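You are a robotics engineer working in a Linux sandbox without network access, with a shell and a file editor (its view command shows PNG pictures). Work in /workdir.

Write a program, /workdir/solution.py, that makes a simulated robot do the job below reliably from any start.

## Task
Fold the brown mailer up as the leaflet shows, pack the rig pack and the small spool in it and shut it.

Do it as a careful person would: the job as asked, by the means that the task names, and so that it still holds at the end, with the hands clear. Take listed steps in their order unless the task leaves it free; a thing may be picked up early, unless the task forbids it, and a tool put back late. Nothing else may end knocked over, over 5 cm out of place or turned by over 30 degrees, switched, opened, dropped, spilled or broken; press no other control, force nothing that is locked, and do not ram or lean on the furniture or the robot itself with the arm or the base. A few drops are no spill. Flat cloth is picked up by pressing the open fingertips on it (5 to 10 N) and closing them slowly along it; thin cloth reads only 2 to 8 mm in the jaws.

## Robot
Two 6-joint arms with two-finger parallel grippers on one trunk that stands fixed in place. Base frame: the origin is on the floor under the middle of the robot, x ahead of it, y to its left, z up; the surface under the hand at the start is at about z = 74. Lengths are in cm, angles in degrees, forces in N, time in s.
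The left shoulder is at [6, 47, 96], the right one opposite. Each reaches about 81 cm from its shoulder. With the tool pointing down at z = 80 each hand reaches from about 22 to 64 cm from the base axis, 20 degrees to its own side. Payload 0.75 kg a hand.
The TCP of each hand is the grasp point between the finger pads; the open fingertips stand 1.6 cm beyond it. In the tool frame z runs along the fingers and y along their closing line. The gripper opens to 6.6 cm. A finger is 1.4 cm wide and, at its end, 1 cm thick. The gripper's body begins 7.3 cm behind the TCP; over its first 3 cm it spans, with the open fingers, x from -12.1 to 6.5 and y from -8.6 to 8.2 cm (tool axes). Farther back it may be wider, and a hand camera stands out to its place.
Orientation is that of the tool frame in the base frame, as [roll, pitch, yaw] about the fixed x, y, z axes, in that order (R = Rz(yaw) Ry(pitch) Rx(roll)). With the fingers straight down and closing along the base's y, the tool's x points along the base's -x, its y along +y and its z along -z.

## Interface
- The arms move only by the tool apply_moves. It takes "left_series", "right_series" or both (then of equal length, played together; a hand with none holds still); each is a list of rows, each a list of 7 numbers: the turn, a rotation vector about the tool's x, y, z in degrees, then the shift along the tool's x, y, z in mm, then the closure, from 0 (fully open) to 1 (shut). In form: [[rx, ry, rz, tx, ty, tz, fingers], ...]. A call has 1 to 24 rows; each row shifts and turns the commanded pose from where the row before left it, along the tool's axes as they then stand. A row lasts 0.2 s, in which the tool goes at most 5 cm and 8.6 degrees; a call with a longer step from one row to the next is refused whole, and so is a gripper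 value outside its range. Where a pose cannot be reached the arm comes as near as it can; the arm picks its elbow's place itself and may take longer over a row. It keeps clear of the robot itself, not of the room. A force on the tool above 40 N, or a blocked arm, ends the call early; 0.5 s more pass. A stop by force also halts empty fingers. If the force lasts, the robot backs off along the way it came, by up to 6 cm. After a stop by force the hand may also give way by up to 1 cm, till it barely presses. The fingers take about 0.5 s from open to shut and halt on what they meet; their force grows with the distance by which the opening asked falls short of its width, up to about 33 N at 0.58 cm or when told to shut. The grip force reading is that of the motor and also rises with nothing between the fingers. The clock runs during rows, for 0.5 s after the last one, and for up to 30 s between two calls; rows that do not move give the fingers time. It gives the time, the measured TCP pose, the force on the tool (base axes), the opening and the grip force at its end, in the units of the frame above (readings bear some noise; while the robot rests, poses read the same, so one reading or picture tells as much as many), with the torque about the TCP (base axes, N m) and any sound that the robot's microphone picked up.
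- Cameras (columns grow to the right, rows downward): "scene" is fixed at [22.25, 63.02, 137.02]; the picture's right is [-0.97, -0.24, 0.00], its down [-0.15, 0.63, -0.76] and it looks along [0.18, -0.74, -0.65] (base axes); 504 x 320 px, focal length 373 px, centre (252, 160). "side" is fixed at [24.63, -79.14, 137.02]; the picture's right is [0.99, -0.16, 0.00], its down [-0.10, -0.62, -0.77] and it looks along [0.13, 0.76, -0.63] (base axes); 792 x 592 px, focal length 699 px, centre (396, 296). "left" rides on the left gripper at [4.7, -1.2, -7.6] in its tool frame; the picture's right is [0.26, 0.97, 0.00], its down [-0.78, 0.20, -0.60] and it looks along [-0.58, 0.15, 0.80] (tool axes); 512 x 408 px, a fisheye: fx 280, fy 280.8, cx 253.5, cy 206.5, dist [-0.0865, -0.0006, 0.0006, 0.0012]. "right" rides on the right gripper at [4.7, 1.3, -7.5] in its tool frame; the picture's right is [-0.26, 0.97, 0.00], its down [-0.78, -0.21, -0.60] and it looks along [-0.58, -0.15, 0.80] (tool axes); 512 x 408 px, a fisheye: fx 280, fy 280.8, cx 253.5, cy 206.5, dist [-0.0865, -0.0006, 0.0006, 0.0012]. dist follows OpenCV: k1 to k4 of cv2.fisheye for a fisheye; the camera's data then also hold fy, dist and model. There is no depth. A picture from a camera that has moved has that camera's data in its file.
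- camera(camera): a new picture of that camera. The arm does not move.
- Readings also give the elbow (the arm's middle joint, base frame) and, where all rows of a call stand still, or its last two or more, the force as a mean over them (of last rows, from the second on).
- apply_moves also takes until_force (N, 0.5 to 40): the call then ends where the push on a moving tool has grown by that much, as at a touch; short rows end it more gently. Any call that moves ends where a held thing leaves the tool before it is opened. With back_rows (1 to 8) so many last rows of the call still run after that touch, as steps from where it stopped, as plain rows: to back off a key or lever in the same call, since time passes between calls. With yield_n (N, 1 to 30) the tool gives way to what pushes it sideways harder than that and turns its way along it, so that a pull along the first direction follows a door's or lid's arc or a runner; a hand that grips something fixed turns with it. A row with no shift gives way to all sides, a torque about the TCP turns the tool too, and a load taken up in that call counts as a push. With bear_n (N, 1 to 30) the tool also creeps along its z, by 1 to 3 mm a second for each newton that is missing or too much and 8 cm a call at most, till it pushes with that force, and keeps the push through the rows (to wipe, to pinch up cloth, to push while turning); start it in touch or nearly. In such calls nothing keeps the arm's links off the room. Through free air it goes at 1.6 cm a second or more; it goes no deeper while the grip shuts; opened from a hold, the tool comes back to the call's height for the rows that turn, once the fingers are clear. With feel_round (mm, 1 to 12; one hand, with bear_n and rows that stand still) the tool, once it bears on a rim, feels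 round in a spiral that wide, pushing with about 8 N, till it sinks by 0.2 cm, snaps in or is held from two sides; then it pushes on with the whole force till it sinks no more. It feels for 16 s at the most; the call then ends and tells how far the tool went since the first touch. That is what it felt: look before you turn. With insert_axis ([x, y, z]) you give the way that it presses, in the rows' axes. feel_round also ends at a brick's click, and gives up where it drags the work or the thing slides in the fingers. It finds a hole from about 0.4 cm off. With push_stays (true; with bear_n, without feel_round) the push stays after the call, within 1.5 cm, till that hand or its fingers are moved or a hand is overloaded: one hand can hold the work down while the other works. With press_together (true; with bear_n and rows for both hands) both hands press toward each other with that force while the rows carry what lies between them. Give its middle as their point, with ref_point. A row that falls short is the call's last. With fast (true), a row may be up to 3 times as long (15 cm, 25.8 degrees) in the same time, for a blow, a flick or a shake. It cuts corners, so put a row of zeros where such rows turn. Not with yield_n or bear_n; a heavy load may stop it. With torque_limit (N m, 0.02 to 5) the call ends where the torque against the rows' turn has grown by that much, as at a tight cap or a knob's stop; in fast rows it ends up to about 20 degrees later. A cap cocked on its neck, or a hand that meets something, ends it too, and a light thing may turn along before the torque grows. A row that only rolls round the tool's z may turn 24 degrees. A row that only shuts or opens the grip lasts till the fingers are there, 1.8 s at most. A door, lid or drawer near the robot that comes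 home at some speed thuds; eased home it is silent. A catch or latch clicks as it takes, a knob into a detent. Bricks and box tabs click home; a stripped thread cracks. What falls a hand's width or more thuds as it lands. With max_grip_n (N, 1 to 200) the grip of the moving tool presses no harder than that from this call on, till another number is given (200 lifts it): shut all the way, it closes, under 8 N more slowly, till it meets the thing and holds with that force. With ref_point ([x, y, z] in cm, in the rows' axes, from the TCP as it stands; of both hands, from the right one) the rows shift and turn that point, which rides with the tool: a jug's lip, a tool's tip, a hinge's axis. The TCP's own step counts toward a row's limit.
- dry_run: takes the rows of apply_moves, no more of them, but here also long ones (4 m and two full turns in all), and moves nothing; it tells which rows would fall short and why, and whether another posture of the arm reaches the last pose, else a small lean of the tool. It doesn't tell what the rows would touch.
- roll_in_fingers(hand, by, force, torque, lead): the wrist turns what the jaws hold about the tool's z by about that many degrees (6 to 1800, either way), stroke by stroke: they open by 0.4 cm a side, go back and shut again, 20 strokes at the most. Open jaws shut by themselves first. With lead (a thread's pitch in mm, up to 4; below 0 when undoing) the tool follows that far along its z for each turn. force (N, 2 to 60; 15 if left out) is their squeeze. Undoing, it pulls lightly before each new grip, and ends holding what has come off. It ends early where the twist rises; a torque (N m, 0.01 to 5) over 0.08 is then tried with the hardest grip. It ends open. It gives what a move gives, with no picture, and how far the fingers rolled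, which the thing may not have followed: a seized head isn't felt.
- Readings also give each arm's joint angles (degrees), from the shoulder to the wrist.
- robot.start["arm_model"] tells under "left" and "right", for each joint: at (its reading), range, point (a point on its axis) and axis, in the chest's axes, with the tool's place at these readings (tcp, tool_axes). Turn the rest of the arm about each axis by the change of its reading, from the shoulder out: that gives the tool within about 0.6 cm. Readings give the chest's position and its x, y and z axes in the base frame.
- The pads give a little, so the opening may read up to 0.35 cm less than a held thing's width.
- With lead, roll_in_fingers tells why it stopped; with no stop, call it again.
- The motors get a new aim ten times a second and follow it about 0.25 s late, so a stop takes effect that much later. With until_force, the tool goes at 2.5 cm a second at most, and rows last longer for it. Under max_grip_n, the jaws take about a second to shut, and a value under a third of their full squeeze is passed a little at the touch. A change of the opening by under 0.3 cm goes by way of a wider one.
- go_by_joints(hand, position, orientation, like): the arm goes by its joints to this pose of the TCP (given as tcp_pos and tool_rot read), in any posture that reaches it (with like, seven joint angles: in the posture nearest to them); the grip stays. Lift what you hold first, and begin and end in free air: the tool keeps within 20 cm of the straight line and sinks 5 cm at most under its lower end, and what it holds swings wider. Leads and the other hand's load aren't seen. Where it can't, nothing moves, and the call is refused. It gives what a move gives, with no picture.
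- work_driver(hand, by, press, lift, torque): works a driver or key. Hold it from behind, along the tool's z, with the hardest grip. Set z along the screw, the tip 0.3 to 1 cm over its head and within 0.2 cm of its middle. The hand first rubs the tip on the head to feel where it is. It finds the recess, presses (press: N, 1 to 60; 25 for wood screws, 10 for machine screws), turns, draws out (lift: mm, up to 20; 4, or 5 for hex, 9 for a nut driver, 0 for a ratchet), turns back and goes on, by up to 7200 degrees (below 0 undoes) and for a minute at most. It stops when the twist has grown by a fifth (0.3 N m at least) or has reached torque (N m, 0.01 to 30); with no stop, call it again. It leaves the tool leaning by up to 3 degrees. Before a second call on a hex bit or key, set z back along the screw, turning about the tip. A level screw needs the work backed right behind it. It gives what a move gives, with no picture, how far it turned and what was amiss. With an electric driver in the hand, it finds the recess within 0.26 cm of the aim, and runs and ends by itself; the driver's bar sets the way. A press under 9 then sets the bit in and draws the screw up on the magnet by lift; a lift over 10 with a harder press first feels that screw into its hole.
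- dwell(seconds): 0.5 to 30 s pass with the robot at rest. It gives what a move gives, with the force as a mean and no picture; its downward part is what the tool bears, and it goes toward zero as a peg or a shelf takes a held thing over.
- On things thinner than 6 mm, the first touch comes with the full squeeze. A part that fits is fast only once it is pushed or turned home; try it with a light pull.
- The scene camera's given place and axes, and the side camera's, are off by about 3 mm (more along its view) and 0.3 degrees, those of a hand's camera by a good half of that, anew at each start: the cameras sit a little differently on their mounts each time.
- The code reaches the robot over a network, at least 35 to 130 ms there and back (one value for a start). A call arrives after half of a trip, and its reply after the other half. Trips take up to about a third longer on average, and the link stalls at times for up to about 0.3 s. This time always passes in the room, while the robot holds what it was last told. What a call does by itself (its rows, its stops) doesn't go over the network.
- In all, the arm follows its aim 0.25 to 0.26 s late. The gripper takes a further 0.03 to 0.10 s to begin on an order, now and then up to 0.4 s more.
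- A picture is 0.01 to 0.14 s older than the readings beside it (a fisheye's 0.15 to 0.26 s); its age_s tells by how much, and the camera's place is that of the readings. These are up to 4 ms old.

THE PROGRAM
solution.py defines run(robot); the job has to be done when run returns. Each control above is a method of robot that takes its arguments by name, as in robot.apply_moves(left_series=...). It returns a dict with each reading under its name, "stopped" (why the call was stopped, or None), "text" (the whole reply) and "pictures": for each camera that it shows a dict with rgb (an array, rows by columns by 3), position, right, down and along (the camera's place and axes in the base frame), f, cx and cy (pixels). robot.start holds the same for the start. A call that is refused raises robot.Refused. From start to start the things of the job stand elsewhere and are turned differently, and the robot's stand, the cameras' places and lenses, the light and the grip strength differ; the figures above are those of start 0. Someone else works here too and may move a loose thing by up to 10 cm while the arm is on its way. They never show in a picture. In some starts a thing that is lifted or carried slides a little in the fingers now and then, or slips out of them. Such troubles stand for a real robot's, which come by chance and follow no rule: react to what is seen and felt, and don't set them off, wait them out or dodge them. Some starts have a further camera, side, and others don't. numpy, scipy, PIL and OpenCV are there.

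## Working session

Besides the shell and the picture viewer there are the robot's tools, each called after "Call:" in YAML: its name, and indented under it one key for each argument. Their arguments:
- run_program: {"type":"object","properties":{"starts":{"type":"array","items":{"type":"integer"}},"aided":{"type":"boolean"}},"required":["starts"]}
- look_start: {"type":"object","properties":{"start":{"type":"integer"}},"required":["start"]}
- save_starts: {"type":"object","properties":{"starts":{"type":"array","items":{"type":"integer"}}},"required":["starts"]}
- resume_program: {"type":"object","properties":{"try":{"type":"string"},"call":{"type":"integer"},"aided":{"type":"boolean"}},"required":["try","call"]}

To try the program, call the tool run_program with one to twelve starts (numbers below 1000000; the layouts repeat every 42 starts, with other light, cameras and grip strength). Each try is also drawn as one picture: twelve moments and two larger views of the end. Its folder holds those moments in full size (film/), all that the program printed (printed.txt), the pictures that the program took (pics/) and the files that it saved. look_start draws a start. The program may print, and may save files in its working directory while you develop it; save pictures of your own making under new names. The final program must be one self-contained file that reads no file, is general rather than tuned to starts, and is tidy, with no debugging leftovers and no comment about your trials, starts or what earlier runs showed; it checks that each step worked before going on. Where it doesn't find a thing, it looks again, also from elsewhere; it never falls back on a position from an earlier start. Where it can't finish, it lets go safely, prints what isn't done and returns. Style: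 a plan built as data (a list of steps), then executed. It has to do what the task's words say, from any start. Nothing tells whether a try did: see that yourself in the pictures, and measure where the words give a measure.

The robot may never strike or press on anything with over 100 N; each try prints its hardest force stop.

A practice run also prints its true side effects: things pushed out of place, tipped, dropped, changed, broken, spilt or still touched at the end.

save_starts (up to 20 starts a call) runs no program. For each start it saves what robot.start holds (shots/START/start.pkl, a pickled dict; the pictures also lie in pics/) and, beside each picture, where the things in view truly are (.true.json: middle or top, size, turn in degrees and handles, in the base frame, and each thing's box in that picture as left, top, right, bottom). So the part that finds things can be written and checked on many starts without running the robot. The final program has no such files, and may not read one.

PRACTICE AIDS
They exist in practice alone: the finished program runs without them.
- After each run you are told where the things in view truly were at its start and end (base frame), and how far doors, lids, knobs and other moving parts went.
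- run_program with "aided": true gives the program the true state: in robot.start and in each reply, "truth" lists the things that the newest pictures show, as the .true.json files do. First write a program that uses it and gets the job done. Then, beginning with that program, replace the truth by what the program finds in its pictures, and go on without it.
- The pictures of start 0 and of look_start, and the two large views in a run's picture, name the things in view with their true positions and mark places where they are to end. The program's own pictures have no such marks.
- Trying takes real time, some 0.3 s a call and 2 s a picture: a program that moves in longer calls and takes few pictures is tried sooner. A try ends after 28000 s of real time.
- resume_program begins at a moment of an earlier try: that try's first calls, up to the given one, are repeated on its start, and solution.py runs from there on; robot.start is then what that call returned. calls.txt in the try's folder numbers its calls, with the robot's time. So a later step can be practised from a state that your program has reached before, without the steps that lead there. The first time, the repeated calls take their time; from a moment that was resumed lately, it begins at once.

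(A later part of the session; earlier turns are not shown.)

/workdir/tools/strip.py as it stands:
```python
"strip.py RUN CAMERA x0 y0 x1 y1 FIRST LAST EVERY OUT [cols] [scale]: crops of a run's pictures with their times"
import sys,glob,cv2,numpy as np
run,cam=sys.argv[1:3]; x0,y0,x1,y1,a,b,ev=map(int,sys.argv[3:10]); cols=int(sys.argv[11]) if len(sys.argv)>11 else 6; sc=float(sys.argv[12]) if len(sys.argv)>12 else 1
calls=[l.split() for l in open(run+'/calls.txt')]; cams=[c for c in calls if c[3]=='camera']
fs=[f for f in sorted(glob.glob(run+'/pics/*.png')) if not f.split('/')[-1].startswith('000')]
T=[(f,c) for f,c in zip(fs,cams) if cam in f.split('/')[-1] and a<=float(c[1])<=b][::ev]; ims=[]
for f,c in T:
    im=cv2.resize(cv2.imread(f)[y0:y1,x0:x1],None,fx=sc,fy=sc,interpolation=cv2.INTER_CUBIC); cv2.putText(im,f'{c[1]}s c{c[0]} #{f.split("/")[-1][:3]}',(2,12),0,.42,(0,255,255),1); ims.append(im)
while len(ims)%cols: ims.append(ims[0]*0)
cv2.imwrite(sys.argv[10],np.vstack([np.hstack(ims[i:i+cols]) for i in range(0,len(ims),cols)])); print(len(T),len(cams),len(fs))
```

View /workdir/view/s125.png

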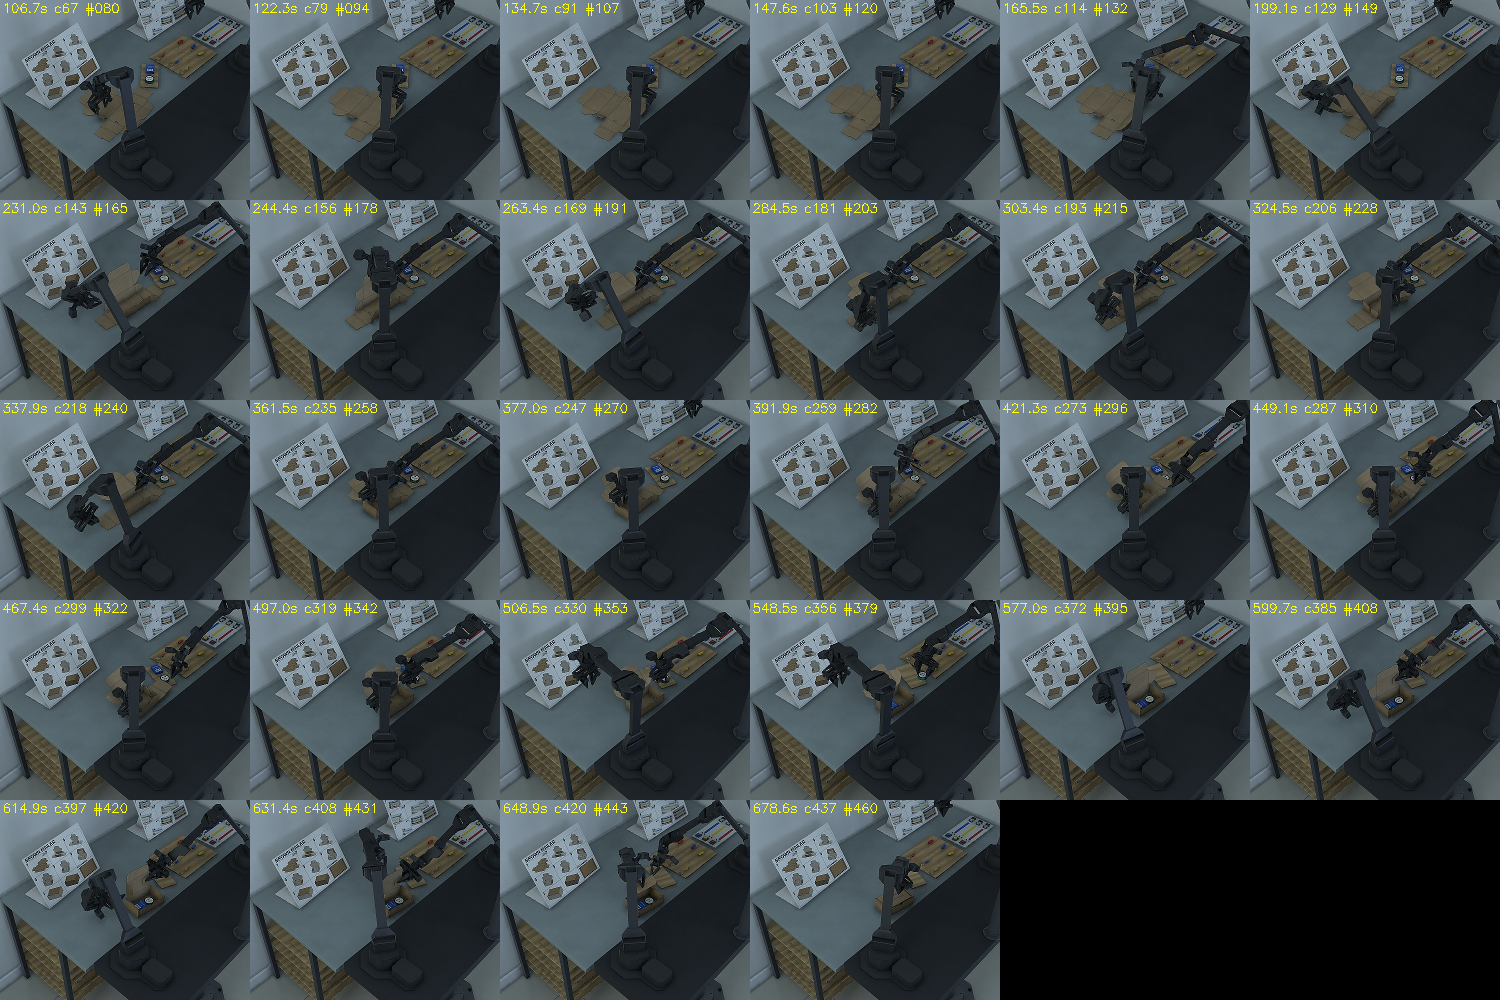

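```bash
cd /workdir && python tools/strip.py runs/097_start125 side 280 170 560 400 160 240 1 view/a.png 5 1.1; python tools/strip.py runs/097_start125 scene 130 50 370 280 160 240 1 view/b.png 5 1.283; python -c "
import cv2,numpy as np
a,b=cv2.imread('view/a.png'),cv2.imread('view/b.png'); w=min(a.shape[1],b.shape[1]); cv2.imwrite('view/s125.png',np.vstack([a[:,:w],b[:,:w]]))"; sed -n '/def folding/,/def recline/p' parts/5_job.py; sed -n '/def station/,/^    def [a-z_]*(self/p' parts/4_moves.py; sed -n '/^class Table/,/^class Item/p' parts/3_eyes.py
```

```text
6 245 245
6 245 245
    def folding(self):
        """Where the walls are folded up: there the left hand has to fit between the front wall and the stand."""
        arm, ideal = self.left, Box(FOLDING)
        way = straddle_ways(ideal, 'front', 3, 0, 0, 0, -2.5)[0][-1]
        as_read = hand_points(*arm.pose(arm.posture(way.p, way.R), np.zeros(12)), OPEN) - 3 * EZ
        return self.station(FOLDING, self.box, (as_read - [*FOLDING[:2], 0]) @ ideal.R, 12)

    def boxing(self):
        return self.station(BOXING, self.box.folded(back=80, back_earL=0), swing=12)

    def drag(self):
        """Two pressing fingertips take the flat blank along, about two thirds as far as they go."""
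        there = self.folding()

        def part():
            off = there - self.box.pose
            return self.box.moved(self.box.pose + off * min(1, 10 / length(off[:2]), 20 / max(abs(off[2]), 1)))

        def plan(x, spin):
            box, goal = self.box, part()
            p, R = box.at(x, 0, CARD), box.tool(0, 0, spin)
            end = p + (goal.at(x, 0, CARD) - p) / .68
            return ([Way(p + 7 * EZ, R, OPEN), Way(p + .8 * EZ), Way(p, push=-9 * EZ, rows=2)],
                    [Way(end, turn(EZ * (goal.pose[2] - box.pose[2]) / .6) @ R, step=1.5),
                     Way(end + .5 * EZ, push=NOTHING), Way(end + 9 * EZ)])
        _, (down, along) = self.begin(self.left, plan, product((-1, -5, 3), (0, 180)))
        self.go(self.left, *down)
        self.rig.bear(self.left, 7)
        self.go(self.left, *along)
        self.box = part()
        self.look()

    def ratchet(self, name, along):
        """One stroke that bends a flat panel further up; it springs back by more than half. After a stroke
        that only slid the blank, the inner finger is set lower; after one that missed the edge, the outer one."""
        arm, angle = self.left, self.box[name]
        force, top = 11, 41 if name != 'front' else 31 if angle < 7 else 36
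        plan = lambda spin, lean, *felt: straddle_ways(self.box, name, along, spin, lean, top, self.tilts[name], *felt)
        key, (down, *_) = self.begin(arm, plan, product((0, 180), (0, 15) if name != 'front' else (0,)), [name])
        self.go(arm, *down)
        press = self.rig.bear(arm, 18)
        _, squeeze, ease, *_ = plan(*key, press)
        self.go(arm, *squeeze, squeeze=force)
        edge, inward = (((along, -10.95), self.box.R[:, 1]) if name == 'front' else ((-13.3, along), self.box.R[:, 0]))
        if (self.box.on(name, *edge) - arm.pose(arm.q)[0]) @ inward - arm.width / 2 > .35 and angle < 12:
            self.go(arm, *ease, squeeze=force + 7)      # friction has held the outer finger short of the edge
            self.go(arm, *squeeze, squeeze=force)
        before, (*_, lift, leave) = self.box, plan(*key, press, arm.width)
        self.box = self.box.folded(**{name: angle + 10})
        self.maybe(**{name: (0, 56)})
        self.go(arm, *lift, squeeze=force, sliding=True)
        self.go(arm, *leave, squeeze=force, sliding=True)
        self.look()
        if self.box[name] < angle + 5 < 20:
            self.tilts[name] = np.clip(self.tilts[name] + (.8 if self.box.apart(before) > (.7 if name == 'front' else 1.2) else -.6), -4, -.5)

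    def pinch(self, arm, name, at, keys, route, firsts=(0,), slack=.9, but=(), push=None):
        """Pinch a panel and lead the mailer along a route. A key tells the azimuth from which the hand
        comes and how far from there the edge is; the firsts are turns that the panel may make as the fingers shut."""
        def plan(first, key, sign):
            azimuth, depth = key
            start = self.box.folded(**{name: self.box[name] + first})
            states = [start] + start.toward(*route(start))
            return (*pinch_ways(self.box, start, name, np.array(at), depth, azimuth, sign, slack),
                    [Way(*state.pinch(name, at, azimuth, sign), box=state) for state in states[::3] + states[-1:]])
        (_, (azimuth, depth), sign), (fork, shut, lead) = self.begin(arm, plan, ranked(firsts, keys, (1, -1), cost=.1), [name, *but])
        self.go(arm, *fork, free=True)
        self.grips[arm] = Grip(name, partial(Box.pinch, name=name, at=at, azimuth=azimuth, sign=sign), back=max(depth + 2, 5))
        self.go(arm, *shut, sliding=True)
        if not self.holds(name):
            raise Stuck(f'the {arm.name} hand missed the {name}')
        self.box = lead[0].box
        if push:
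            self.lead(arm, *route(self.box), push=push)
            self.look()

    def carry(self):
        """Slide the blank to its place by the raised ear."""
        there = self.folding()

        def route(box):
            up = box.folded(back_earL=88)
            return [up.folded(lift=.5), up.moved(there).folded(lift=.5), up.moved(there).folded(back_earL=52)]
        self.pinch(self.left, 'back_earL', (-11.1, 7.7), [(180, 2.2), (200, 2.3), (160, 2.3)], route, (15, 8))
        self.maybe(back_earL=(18, 60))
        self.lead(self.left, *route(self.box))
        self.let_go(self.left)
        self.box = self.box.folded(back_earL=46)
        self.look()

    def push(self, arm, name, plan, keys, seconds, rest, but=(), **also):
        """Push a panel over, give its crease time to set, and let it spring back."""
        _, (over, back) = self.begin(arm, plan, keys, [name, *but], 1.2)
        before, self.box = self.box, self.box.folded(**{name: rest}, **also)
        near = {other: (self.box[other] - 14, self.box[other] + 14) for other in [*also, *over[0].shun] if self.box[other] > 0}
        self.maybe(**{name: sorted((before[name], rest * 1.15))}, **near)
        self.go(arm, *over, sliding=True)
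        self.wait(seconds)
        self.go(arm, *back, sliding=True)
        self.look()

    def crease_front(self):
        """The right hand presses the right flap on the table while the left folds the front wall far over.
        The nearer the two are to one line, the less the blank turns away."""
        def plan(place, tilt, spin):
            x, azimuth = place
            R = self.box.tool(azimuth, tilt, azimuth + spin)
            p = self.box.at(x, 2.5, CARD + lowest(R))
            return [[Way(p + 6 * EZ, R, 0), Way(p + .8 * EZ), Way(p, push=-18 * EZ, rows=3)]]
        keys = ranked([(11.5, 0), (13, 0), (15, 0), (17.5, 0), (19.7, 0), (17.5, -25), (19.7, -25)], (45, 35, 52), (0, 180, 270))
        _, (ways,) = self.begin(self.right, plan, keys, enough=.9)
        self.go(self.right, *ways)
        self.grips[self.right] = Grip('flap', None, 0)
        self.rig.bear(self.right, 20)
        self.push(self.left, 'front', lambda *key: front_ways(self.box, 6.8, *key, 157, 88), ranked((19, 14, 9, 4), SPINS, (0, 15), cost=.45), 6, 88,
                  front_earL=-14, front_earR=-14)
        self.park(self.right)

    def raise_back(self):
        """Roll the back wall far over by its ear, then slide the mailer to its next place."""
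        self.park(self.right)
        there = self.boxing()

        def route(box):
            up = box.moved([39, np.clip(box.pose[1], 17, 22), -67]).folded(back=95, back_earL=0)
            roll = [up, up.folded(back=136, back_earL=-17), up] if box['back'] < 55 else []
            light = (roll or [box])[-1].folded(back=80, back_earL=0, lift=.7)
            return roll + [light, light.moved(there), light.moved(there).folded(lift=0)]
        keys = [(180 - slope, 2.2) for slope in (22, 28, 36)]
        firsts = [angle - min(self.box['back_earL'] + self.box['back'], 58) for angle in (58, 51, 45)]
        self.pinch(self.left, 'back_earL', (-10.9, 8.6), keys, route, firsts, .7)
        states = route(self.box)
        self.maybe(*(dict(back=angle, back_earL=max(44 - angle, 3)) for angle in range(0, 85, 14)))
        if len(states) > 3:
            self.lead(self.left, *states[:2])
            self.wait(5)
        self.lead(self.left, *states[-4:])
        self.let_go(self.left)
        self.box = self.box.folded(back=73, back_earL=5)
        self.look()

    def hold_back(self):
        """The right hand pinches the back wall from its right end, sets it upright and presses it down."""
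        keys = [(slope, 6 / cosd(slope)) for slope in (26, 30, 33, 36)]
        self.pinch(self.right, 'back', (7.2, 8.6), keys, lambda box: [box.folded(back=UPRIGHT)], slack=1.5,
                   but=['back_earR', 'lid', 'wingR'], push=16)

    def recline(self):
    def station(self, ideal, state, hand=np.array([[0, 0, 99]]), swing=20):
        """The pose nearest to the ideal one at which the mailer, in this state, is clear of everything,
        and the points of a hand that works on it are clear of the stand."""
        rim = state.moved(NOTHING).rim()
        shifts = np.array(list(product(np.arange(-8, 8.1), np.arange(-8, 12.1), np.arange(-swing, swing + 1, 4))))
        costs, best = length(shifts * [1, .8, .2]), (np.inf, None)
        for cost, pose in sorted(zip(costs, shifts + ideal), key=lambda pair: pair[0]):
            if cost > best[0]:
                break
            placed = lambda points: points @ turn(EZ * pose[2]).T + [*pose[:2], 0]
            room = min(self.table.room_to_lie(placed(rim)), off_stand(placed(hand)) + .8)
            best = min(best, (cost + 6 * max(1.5 - room, 0), pose), key=lambda pair: pair[0])
        return best[1]

class Table:
    """What stands on the table: the boards, which are low and lie to the right, and the leaflet, which leans away."""
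    CORNER, CELL, CELLS = np.array([10., -50]), .5, (160, 220)

    def __init__(self, views, blank):
        cells = np.moveaxis(np.indices(self.CELLS), 0, -1) * self.CELL + self.CORNER
        points = np.dstack([cells, np.full(self.CELLS, TABLE)])
        bare, wood = np.zeros(self.CELLS), np.zeros(self.CELLS)
        for view in views:
            eye = view.place.position
            past_stand = eye[0] + (cells[..., 0] - eye[0]) * (eye[2] - 84) / (eye[2] - TABLE) > 19
            steep = -unit(points - eye)[..., 2]
            weight = (view.coarse_at(view.hidden.astype(np.float32), points, 1) < .1) * past_stand * steep**2 * (steep > .3)
            pixels = view.pixels(points).astype(np.float32)
            brown, light = (cv2.remap(image, pixels, None, cv2.INTER_LINEAR) for image in (view.brown, view.light))
            plain = (abs(brown) < .035) & (abs(light + .08) < .37)
            bare += weight * np.where(plain, 1.5, -1. * (light > -.45))
            wood += weight * np.where(brown > .07, 1, -1. * (light > -.45))
        under = beyond(((points.reshape(-1, 3) - blank.origin) @ blank.R)[None]).min(0).reshape(self.CELLS) < 1.2
        free = self.opened(~self.opened(~(bare > 0) & ~under, 1.5), 2.5)
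        boards = np.zeros(self.CELLS, np.uint8)
        labels, count = ndimage.label(self.opened((wood > 0) & ~under, 1))
        for piece in (labels == i + 1 for i in range(count)):
            hull = cv2.fillConvexPoly(np.zeros_like(boards), cv2.convexHull(cv2.findNonZero(piece.astype(np.uint8))), 1)
            beside = (cells[piece].mean(0) < [65, blank.pose[1]]).all()
            if piece.sum() > 60 and beside and free[abs(self.away(hull) - 2.5) < 1].mean() > .3:
                boards |= hull
        ahead = cells - blank.pose[:2]
        leaflet = ~free & (self.away(boards) > 1) & (ahead[..., 0] > np.maximum(12, .8 * abs(ahead[..., 1])))
        self.to_board, self.to_leaflet = self.away(boards), self.away(self.opened(leaflet, 5))
        self.to_edge = self.away(~free & (self.to_board > 2))

    def away(self, mask):
        return ndimage.distance_transform_edt(mask == 0) * self.CELL if mask.any() else np.full(self.CELLS, 99.)

    def opened(self, mask, width):
        return self.away(self.away(~mask) > width / 2) <= width / 2

    def at(self, grid, points):
        i, j = np.clip(np.rint((points[..., :2] - self.CORNER) / self.CELL).astype(int), 0, np.array(self.CELLS) - 1).T
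        return grid[i, j].T

    def room(self, points, boards=2.7):
        """The least distance from the points to the leaflet and to what lies on the boards."""
        height = points[:, 2] - TABLE
        return min((self.at(self.to_leaflet, points) + .25 * height - .5).min(),
                   np.maximum(self.at(self.to_board, points) - .5, height - boards).min())

    def room_to_lie(self, rim):
        """The same for the mailer, whose base also has to stay on the table."""
        return min(self.room(rim), off_stand(rim), self.at(self.to_edge, rim[:16]).min())


THICK, BOARD = 1.7, .9
AROUND = np.array([heading(azimuth) for azimuth in range(0, 360, 15)])


@dataclass
class Item:
```

View /workdir/view/s125.png

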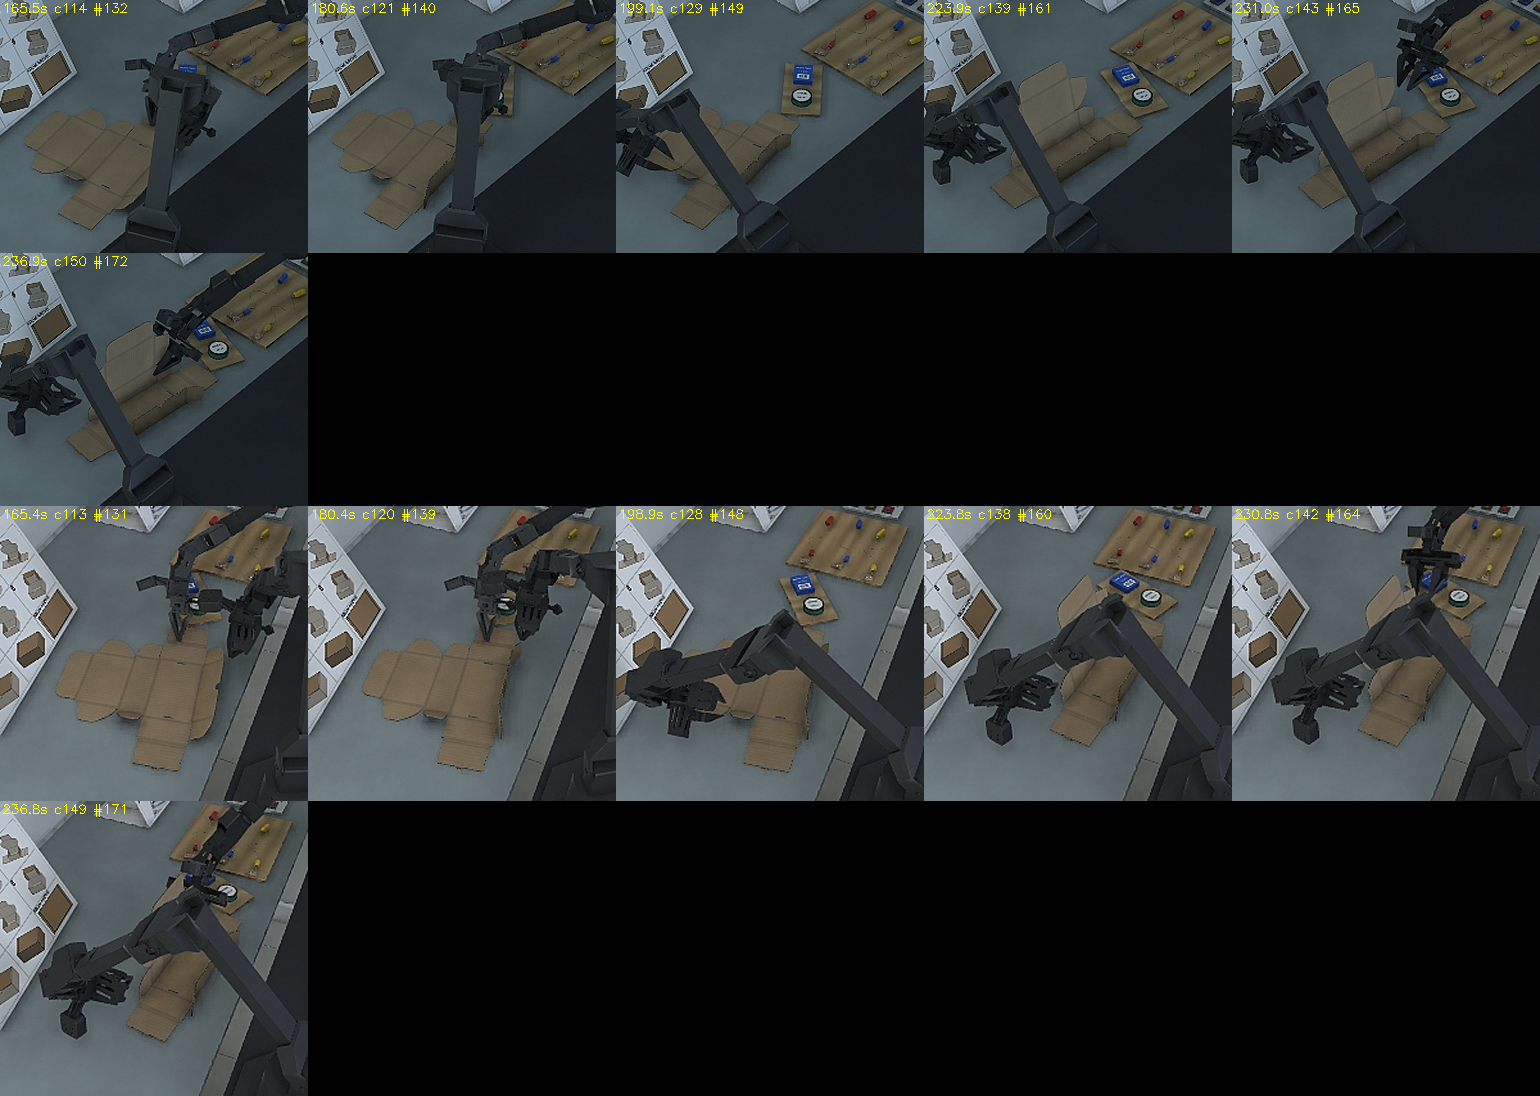

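```bash
cd /workdir && python tools/strip.py runs/097_start121 scene 130 30 400 280 455 600 1 view/a.png 5 1.1; python tools/strip.py runs/097_start121 left 0 0 512 408 455 490 1 view/b.png 3 .967; python -c "
import cv2,numpy as np
a,b=cv2.imread('view/a.png'),cv2.imread('view/b.png'); w=min(a.shape[1],b.shape[1]); cv2.imwrite('view/s.png',np.vstack([a[:,:w],b[:,:w]]))"; awk '$2>455 && $2<500' runs/097_start121/calls.txt | tr '\n' ';'; ls runs/097_start121/film; sed -n '/def close_left/,/def spot/p' parts/5_job.py; sed -n '/def back_off/,/^    def [a-z_]*(self/p;/def let_go/,/^    def [a-z_]*(self/p' parts/4_moves.py
```

```text
7 217 217
3 217 217
292 458.4 s dwell;293 460.8 s apply_moves;294 460.9 s camera;295 461.1 s camera;296 461.3 s camera;297 461.5 s camera;298 469.5 s apply_moves;299 469.7 s camera;300 469.8 s camera;301 470.0 s camera;302 470.2 s camera;303 472.1 s apply_moves;304 474.9 s apply_moves;305 476.9 s apply_moves;306 478.5 s apply_moves;307 482.1 s apply_moves;308 484.7 s apply_moves;309 484.9 s camera;310 485.0 s camera;311 485.2 s camera;312 485.4 s camera;00_0s.png
01_77s.png
02_144s.png
03_225s.png
04_344s.png
05_398s.png
06_485s.png
07_577s.png
08_668s.png
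09_713s.png
10_788s.png
11_845s.png
    def close_left(self):
        """The right hand raises the mailer so that the left gets under the flap and rolls it over."""
        key, (scoop, lift, _, over, roll) = self.begin(self.left, lambda *key: side_ways('L', *key, self.box, self.box, 9),
                                                       product((-.4, -1.1), (180, 0), (8, 0, 14)), side_angles('L'))
        level = self.box.folded(back=UPRIGHT - self.round)
        self.maybe(*side_outcomes('L'))
        self.lead(self.right, level.folded(tip=-5, lift=1.05) if level['outerL'] < 30 else level)
        self.go(self.left, *scoop)
        self.lead(self.right, level, push=16)
        self.go(self.left, *lift, *over, *roll, sliding=True)
        self.latch(self.left, 'L', *key)

    def close_right(self):
        """The right hand raises the flap of the tipped mailer. The left hand sets that down and makes way."""
        left, right = self.left, self.right
        there = self.station(CLOSING, self.box.folded(tip=0, lift=0, **side_angles('R', 90, 90, 90)))
        plan = lambda *key: side_ways('R', *key, self.box, self.box.moved(there).folded(tip=0, lift=0), -10)
        keys = list(product((-.4,), (180, 0), (14, 8, 20, 0, -10)))
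        self.present(right, plan, keys, side_angles('R'), self.tipped())
        key, (scoop, lift, down, over, roll) = self.begin(right, plan, keys, side_angles('R'))
        self.maybe(*side_outcomes('R'))
        self.go(right, *scoop)
        self.go(right, *lift)
        held = [Way(*self.grips[left].pose(way.box)) for way in down]
        self.rig.play({right: right.path(down), left: left.path(held)})
        self.box = over[-1].box
        try:
            self.go(right, *over)
        except Stuck:
            self.go(right, *draw_out_ways(self.box, 'R', *key[:2]))
            raise
        self.let_go(left)
        self.go(left, Way(left.pose(left.want)[0] + 1.5 * EZ - 7 * self.box.R[:, 0]))
        self.go(right, *roll, sliding=True)
        self.latch(right, 'R', *key)

    def latch(self, arm, side, along, spin, lean):
        """Squeeze the double wall and rock the hand, now hard, now lightly, till the tab drops into its slot."""
        box, clicks = self.box, self.rig.clicks
        p, upright = astride(box, side, along, spin, lean)
        self.box = box.folded(**side_outcomes(side)[0], front=87, back=UPRIGHT)
        tilted = lambda tilt: box.tool(90 + 90 * SIDE[side], tilt, spin, lean)
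        most = next((tilt for tilt in range(14, 0, -2) if arm.reaches(p, tilted(tilt))), 0)
        self.go(arm, Way(p, upright, 0, rows=2), Way(rows=2), sliding=True)
        for gap, push, tilts in ROCKING:
            self.go(arm, *[Way(p, tilted(min(tilt, most)), gap, -push * EZ, 3) for tilt in tilts], sliding=True)
            if self.rig.clicks > clicks:
                self.latched.add(side)
                break
        self.go(arm, Way(p, upright, push=NOTHING, rows=2), Way(gap=3, rows=3), Way(p + 7.5 * EZ), sliding=True)
        self.look()

    def latch_again(self, side):
        key = self.over_wall(self.hand(side), side)
        self.maybe(*side_outcomes(side))
        self.latch(self.hand(side), side, *key)

    def seat(self, side):
        """Press a side wall's top strip, so that its tab goes all the way into the base."""
        arm, clicks = self.hand(side), self.rig.clicks
        if self.box['outer' + side] < 75:
            raise Stuck('the side has sprung open')

        def plan(*key):
            p, R = astride(self.box, side, *key, 1.05, 6.15)
            return [[Way(p + 2.5 * EZ, R, 0), Way(p + .5 * EZ), Way(p, push=-(28 + 3 * self.attempt) * EZ, rows=4), Way(rows=3),
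                     Way(p + .3 * EZ, push=NOTHING, rows=2), Way(p + 5 * EZ)]]
        _, (ways,) = self.begin(arm, plan, product((-.4,), (180, 0), (8, 14, 0, 20)))
        self.box = self.box.folded(**side_angles(side, 90, 93, 86))
        self.maybe(*side_outcomes(side)[1:3], *[side_angles(side, 90, 66, 112)] * (side not in self.latched))
        self.go(arm, *ways)
        self.look()
        clicked = side in self.latched or self.rig.clicks > clicks
        if self.box['outer' + side] > 82 and (clicked or self.attempt and self.box['top' + side] > 84):
            self.seated.add(side)
            self.settled.update(side_outcomes(side)[0], **side_angles(side, 90, 91, 88))
        if len(self.seated) == 2:
            self.settled.update(front=87, back=UPRIGHT)

    def over_wall(self, arm, side, *states):
        """Set the open fingers astride a side wall, in a way that allows for these states."""
        def plan(*key):
            p, R = astride(self.box, side, *key)
            return [[Way(p + 7.5 * EZ, R, 3.4), Way(p)],
                    [Way(*astride(state, side, *key), 1, box=state) for state in self.box.toward(*states)[::3]]]
        if states or not self.holds('back'):
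            self.park(self.other(arm))
        key, (ways, _) = self.begin(arm, plan, product((-1,), (180, 0), (14, 7, 0, -7)),
                                    [*side_angles(side), 'front_ear' + side, 'back_ear' + side], 3)
        self.go(arm, *ways)
        return key

    def tipped(self):
        """States with the right end in the air, those that suit the right arm best first."""
        ranked = sorted(product((0, -2, 3), (0, 2, 4, 7), (0, -12, 12), (0, 2, 4)),
                        key=lambda change: length(np.multiply(change, [1, 1, .25, .8])))
        return [self.box.moved(np.add(TIPPED, change[:3])).folded(tip=10, lift=change[3]) for change in ranked]

    def tip_up(self):
        """Raise the mailer's right end by its left wall."""
        key = self.over_wall(self.left, 'L', self.box.folded(tip=10), self.tipped()[0], self.box.moved(CLOSING))
        self.grips[self.left] = Grip('wall', lambda box: astride(box, 'L', *key), 3, 6.5)
        self.go(self.left, Way(gap=0, rows=4))
        self.lead(self.left, self.box.folded(tip=10))

    def spot(self, item):
    def let_go(self, arm):
        """Set down and release what the hand holds, and draw it back."""
        if arm not in self.grips:
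            return
        grip = self.grips[arm]
        if self.holds(grip.name) and abs(self.box['tip']) > 5:
            self.lead(arm, self.box.folded(**LEVEL))
        del self.grips[arm]
        self.others += [{name: self.box[name]} for name in grip.after] + [{'lid': 2}] * (grip.name == 'wing')
        self.box = self.box.folded(**LEVEL, **grip.after)
        p, R = arm.pose(arm.want)
        ways = grip.leave(self.box) if grip.leave else [Way(gap=grip.gap, rows=3), Way(p - grip.back * R[:, 2])]
        self.go(arm, Way(push=NOTHING, rows=2), *ways, sliding=True)

    def back_off(self, arm):
    def back_off(self, arm):
        """After a move that failed: ease the hand off, open it a little and draw it back."""
        if arm in self.grips:
            return self.let_go(arm)
        p, R = arm.pose(arm.want)
        if self.box.distance(hand_points(p, R, arm.width)) < (9 if arm.adrift else 2) or p[2] < TABLE + 4:
            gap = min(arm.width + 1.2, OPEN) if arm.width > .15 else 0
            self.go(arm, Way(p + .6 * EZ, push=NOTHING, rows=2), Way(gap=gap, rows=3), sliding=True)
            self.go(arm, Way(p + 7 * unit(EZ - R[:, 2])), sliding=True)

    def cameras_near(self):
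```

View /workdir/view/s.png

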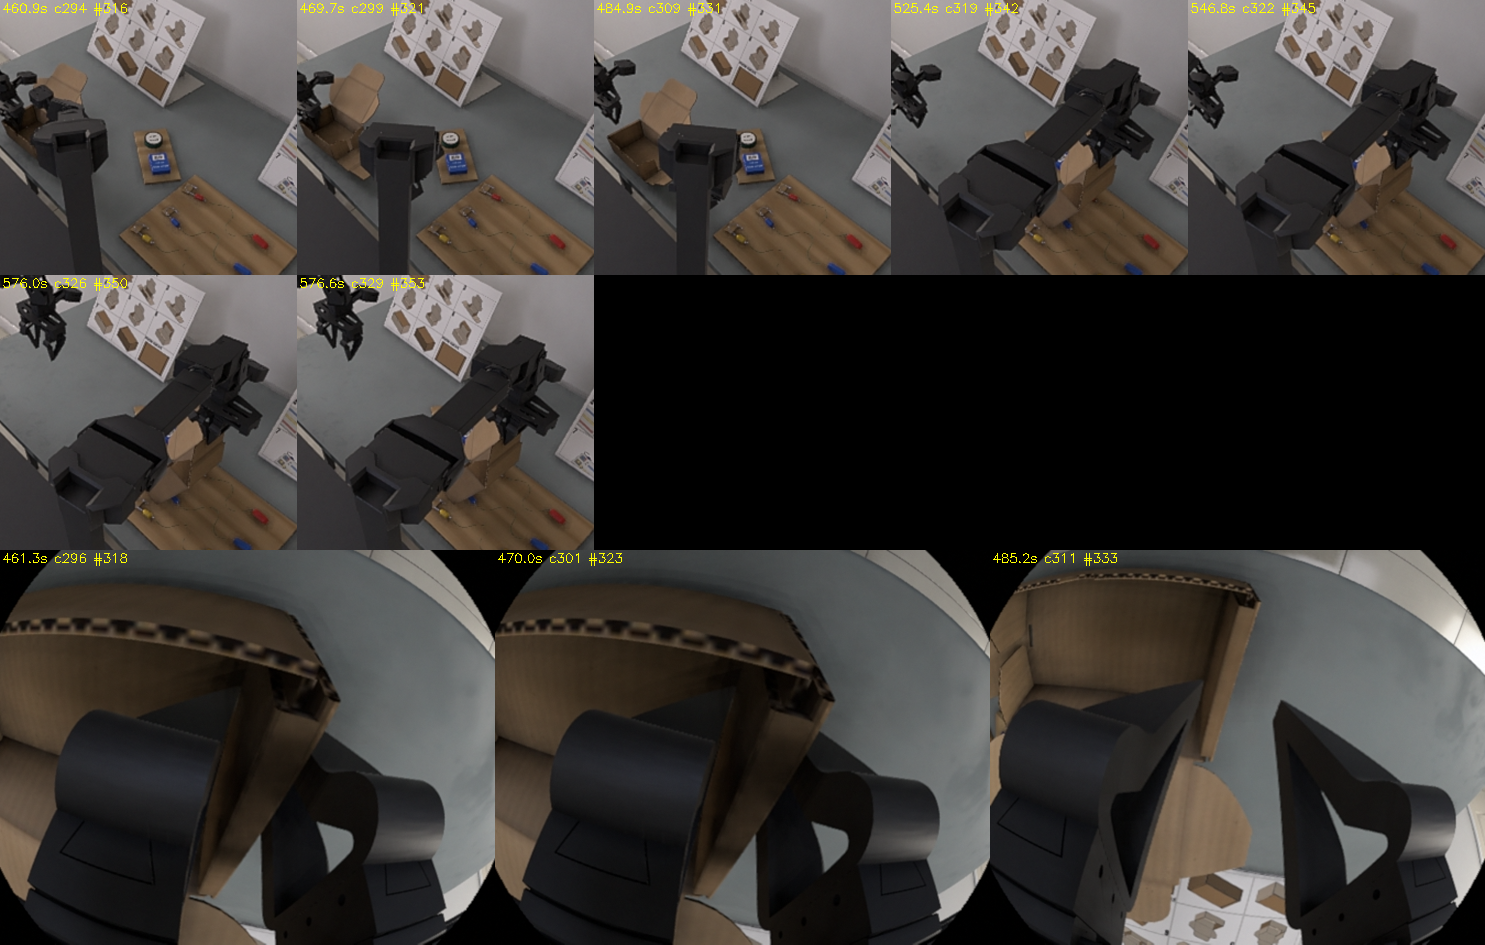

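```bash
cd /workdir && python tools/strip.py runs/097_start121 right 0 0 512 408 455 530 1 view/a.png 3 1; python tools/strip.py runs/097_start121 side 200 100 600 420 455 490 1 view/b.png 3 1.28; python -c "
import cv2,numpy as np
a,b=cv2.imread('view/a.png'),cv2.imread('view/b.png'); w=min(a.shape[1],b.shape[1]); cv2.imwrite('view/s.png',np.vstack([a[:,:w],b[:,:w]]))"; sed -n '/^def draw_out_ways/,/^def held/p' parts/5_job.py; sed -n '/def find_again/,/def survey/p' parts/5_job.py;  sed -n '/def park/,/^    def [a-z_]*(self/p;/def go(/,/^    def [a-z_]*(self/p' parts/4_moves.py; sed -n '/def go(/,/^    def [a-z_]*(self/p;/def bear/,$p' parts/1_base.py
```

```text
3 217 217
3 217 217
def draw_out_ways(box, side, along, spin):
    """The hand goes back out over a side flap and pulls it straight, which frees an edge that is caught in a finger."""
    sign = SIDE[side]
    return [Way(box.at(sign * x, along, z), box.tool(90 - 90 * sign, tilt, spin), gap, step=1.2)
            for x, z, tilt, gap in ((14, 9.5, 25, None), (17, 7, 45, 0), (24, 6.5, 50, 0), (25, 11, 40, 0))]


def held_middle(R):
    def find_again(self):
        try:
            self.look(odds=6)
        except Stuck:
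            self.overview()
            self.look(odds=6)

    def survey(self):
    def park(self, arm):
        self.let_go(arm)
        q = arm.posture(np.array([41, -MIRROR[arm.name] * 40, 102.]), frame(-EZ, EY))
        if abs(q - arm.want).max() > 1:
            self.travel(arm, q)

    def holds(self, name):
    def go(self, arm, *ways, **how):
        self.play({arm: arm.path(ways)}, **how)

    def bear(self, arm, force):
    def bear(self, arm, force):
        """Add what the joints' friction took from a downward push. Gives the push that is now asked."""
        missing = min(force - arm.force[2], 11)
        if missing > 1:
            self.go(arm, Way(push=arm.push - missing * EZ, rows=2))
        return -arm.push[2]
```

View /workdir/view/s.png

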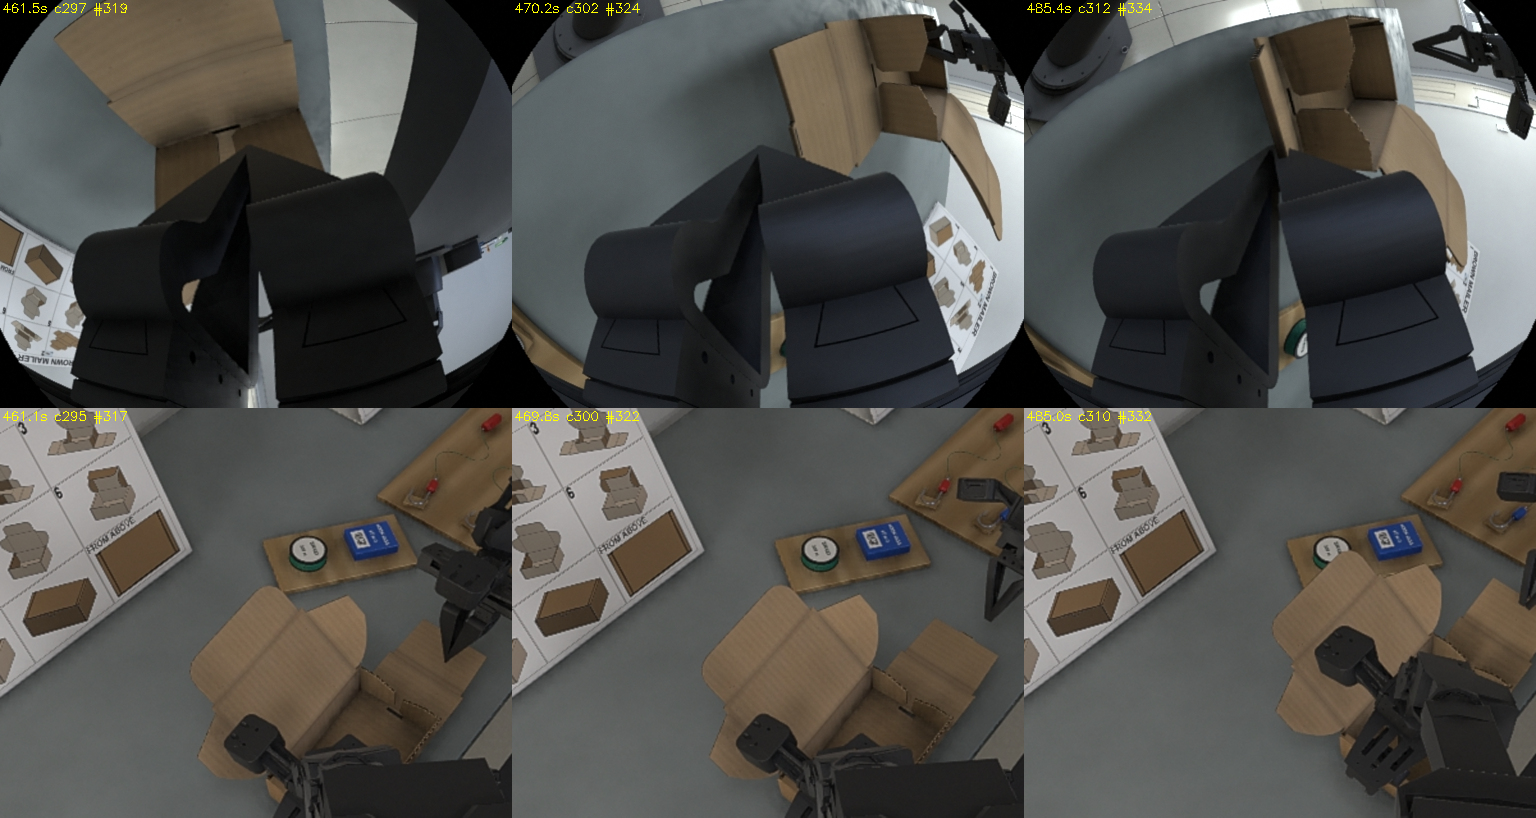

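```bash
cd /workdir; ls runs | tail -60 | tr '\n' ' '; grep -l -E "stop [0-9]+ .*right hand" runs/09[0-3]_*/log.txt | head -20; sed -n '/^def behind/,/^def /p;/^def hand_points/,/^def /p' parts/*.py; grep -n "FINGER *=\|^OPEN" parts/*.py
```

```text
090_start72 090_start73 090_start74 090_start75 090_start76 090_start77 090_start78 091_start108 091_start109 091_start110 091_start112 091_start115 091_start47 091_start69 091_start79 091_start80 091_start81 091_start82 091_start83 092_start84 092_start85 092_start86 092_start87 092_start88 092_start89 092_start90 092_start91 092_start92 092_start93 092_start94 092_start95 093_start100 093_start101 093_start102 093_start103 093_start104 093_start105 093_start106 093_start107 093_start96 093_start97 093_start98 093_start99 094_start101 094_start98 095_start101 095_start98 096_start101 097_start116 097_start117 097_start118 097_start119 097_start120 097_start121 097_start122 097_start123 097_start124 097_start125 097_start126 097_start127 runs/090_start70/log.txt
runs/091_start81/log.txt
runs/092_start93/log.txt
def hand_points(p, R, gap, without=-1):
    """Points on the hand, without so much of the fingers' ends."""
    finger = FINGER[FINGER[:, 2] < -without] + [0, gap / 2, 0]
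    return np.vstack([BODY, finger, finger * [1, -1, 1]]) @ R.T + p


def forearm_points(arm, q):
def behind(edge, inward, up, slope, depth, R, gap=0, off=0):
    """The place from which the leading fingertip touches a sloping plane from behind,
    at some depth under an edge that lies in that plane."""
    normal, along = inward * sind(slope) + up * cosd(slope), cross(inward, up)
    across = R[:, 1] * np.sign(R[:, 1] @ inward + 1e-9)
    corners = [across * y + R[:, 0] * x for y in (gap / 2 + .85, gap / 2 if gap else -.85) for x in (-.67, .67)]
    corner = max(corners, key=lambda c: c @ normal)
    return edge - depth * (up * sind(slope) - inward * cosd(slope)) - off * normal - corner + (corner @ along) * along


# ---------------------------------------------------------------- seeing

COARSE = 4      # pixels to a cell of the coarse picture


def edge_samples(step=.6):
parts/2_model.py:147:FINGER = np.vstack([skin((-.67, .67, 0, .85, 0), (-2.4, 2.4, 0, 2.2, -6.3), .9),
```

View /workdir/runs/097_start121/film.png

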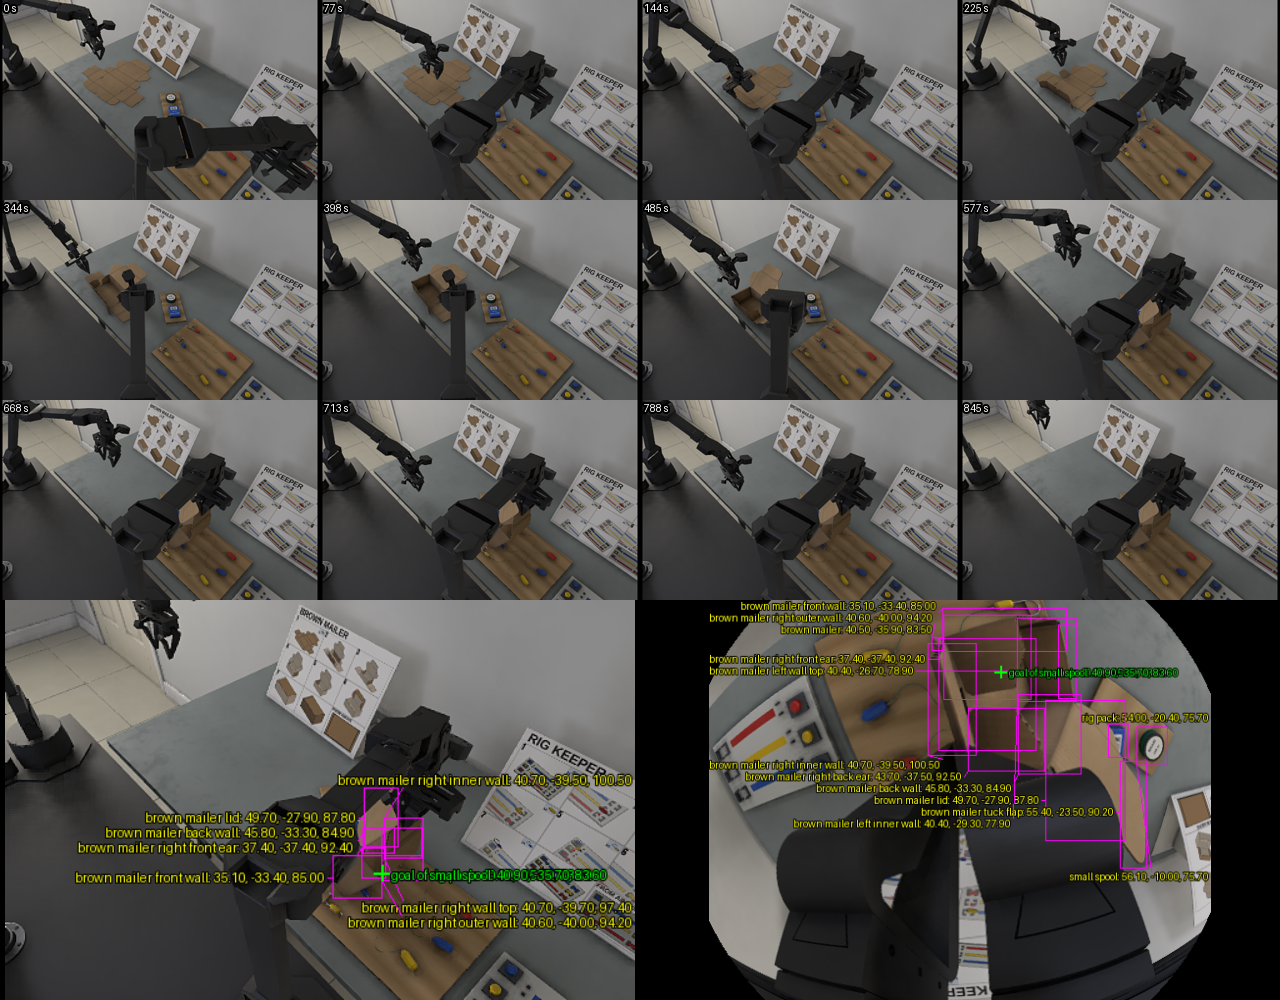

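```bash
cd /workdir && ls runs/097_start121/pics | grep right.png | tail -5; python - <<'EOF'
import cv2,numpy as np,glob
fs=sorted(glob.glob('runs/097_start121/pics/*right.png')); pick=[f for f in fs if f.split('/')[-1][:3] in('324','334')]+[fs[-1]]
ims=[]
for f in pick:
    im=cv2.imread(f)[90:400,180:350].astype(np.float32)/255; im=(np.clip(im*1.6,0,1)**.6*255).astype(np.uint8); ims.append(cv2.resize(im,None,fx=3,fy=3,interpolation=cv2.INTER_CUBIC))
im=cv2.imread('runs/097_start121/film.png')[680:1000,870:1045].astype(np.float32)/255; im=(np.clip(im*1.6,0,1)**.6*255).astype(np.uint8); ims[-1]=cv2.resize(im,(510,930),interpolation=cv2.INTER_CUBIC)
cv2.imwrite('view/s.png',np.hstack(ims)); print(pick)
EOF
for r in 090_start70 091_start81 092_start93; do echo == $r; grep -A7 -E "^close_right" runs/$r/log.txt | cut -c1-170 | head -12; done
```

```text
307_right.png
312_right.png
319_right.png
324_right.png
334_right.png
['runs/097_start121/pics/324_right.png', 'runs/097_start121/pics/334_right.png', 'runs/097_start121/pics/334_right.png']
== 090_start70
close_right c286
    -0.4,180,14 
    @289  beR=80 TILT10 <feR-8>
    stop 294 row 16 (right hand): 49 N 
    STUCK 
    @297 31.8,14.1,-93 beR=88 oR=65 tR=50 iR=-36 tip=0 TILT1 <oR-18 tR-13 iR+105>
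tip_up c300
    -1,180,7 
== 091_start81
close_right c249
    -0.4,180,14 
    @251  lid=-45 beR=81 feR=85 TILT10 
    stop 255 row 16 (right hand): 51 N 
    STUCK 
    stop 257 row 3 (right hand): the arm was blocked
    @260 31.4,12.3,-93 beR=89 feR=89 oR=60 tL=90 tR=51 iL=89 iR=-29 tip=0 TILT3 <[ 0.2  0.5 -0.1]tR-24 iR+110>
tip_up c262
== 092_start93
close_right c257
    -0.4,180,14 
    @259  feR=80 TILT9 <tL-5>
    stop 263 row 16 (right hand): 51 N 
    STUCK 
    stop 265 row 3 (right hand): the arm was blocked
    @268 31.0,12.9,-93 feR=85 oR=62 tL=91 tR=52 iL=88 iR=-30 wR=27 tip=0 TILT2 <iR+30 tR-16>
tip_up c270
```

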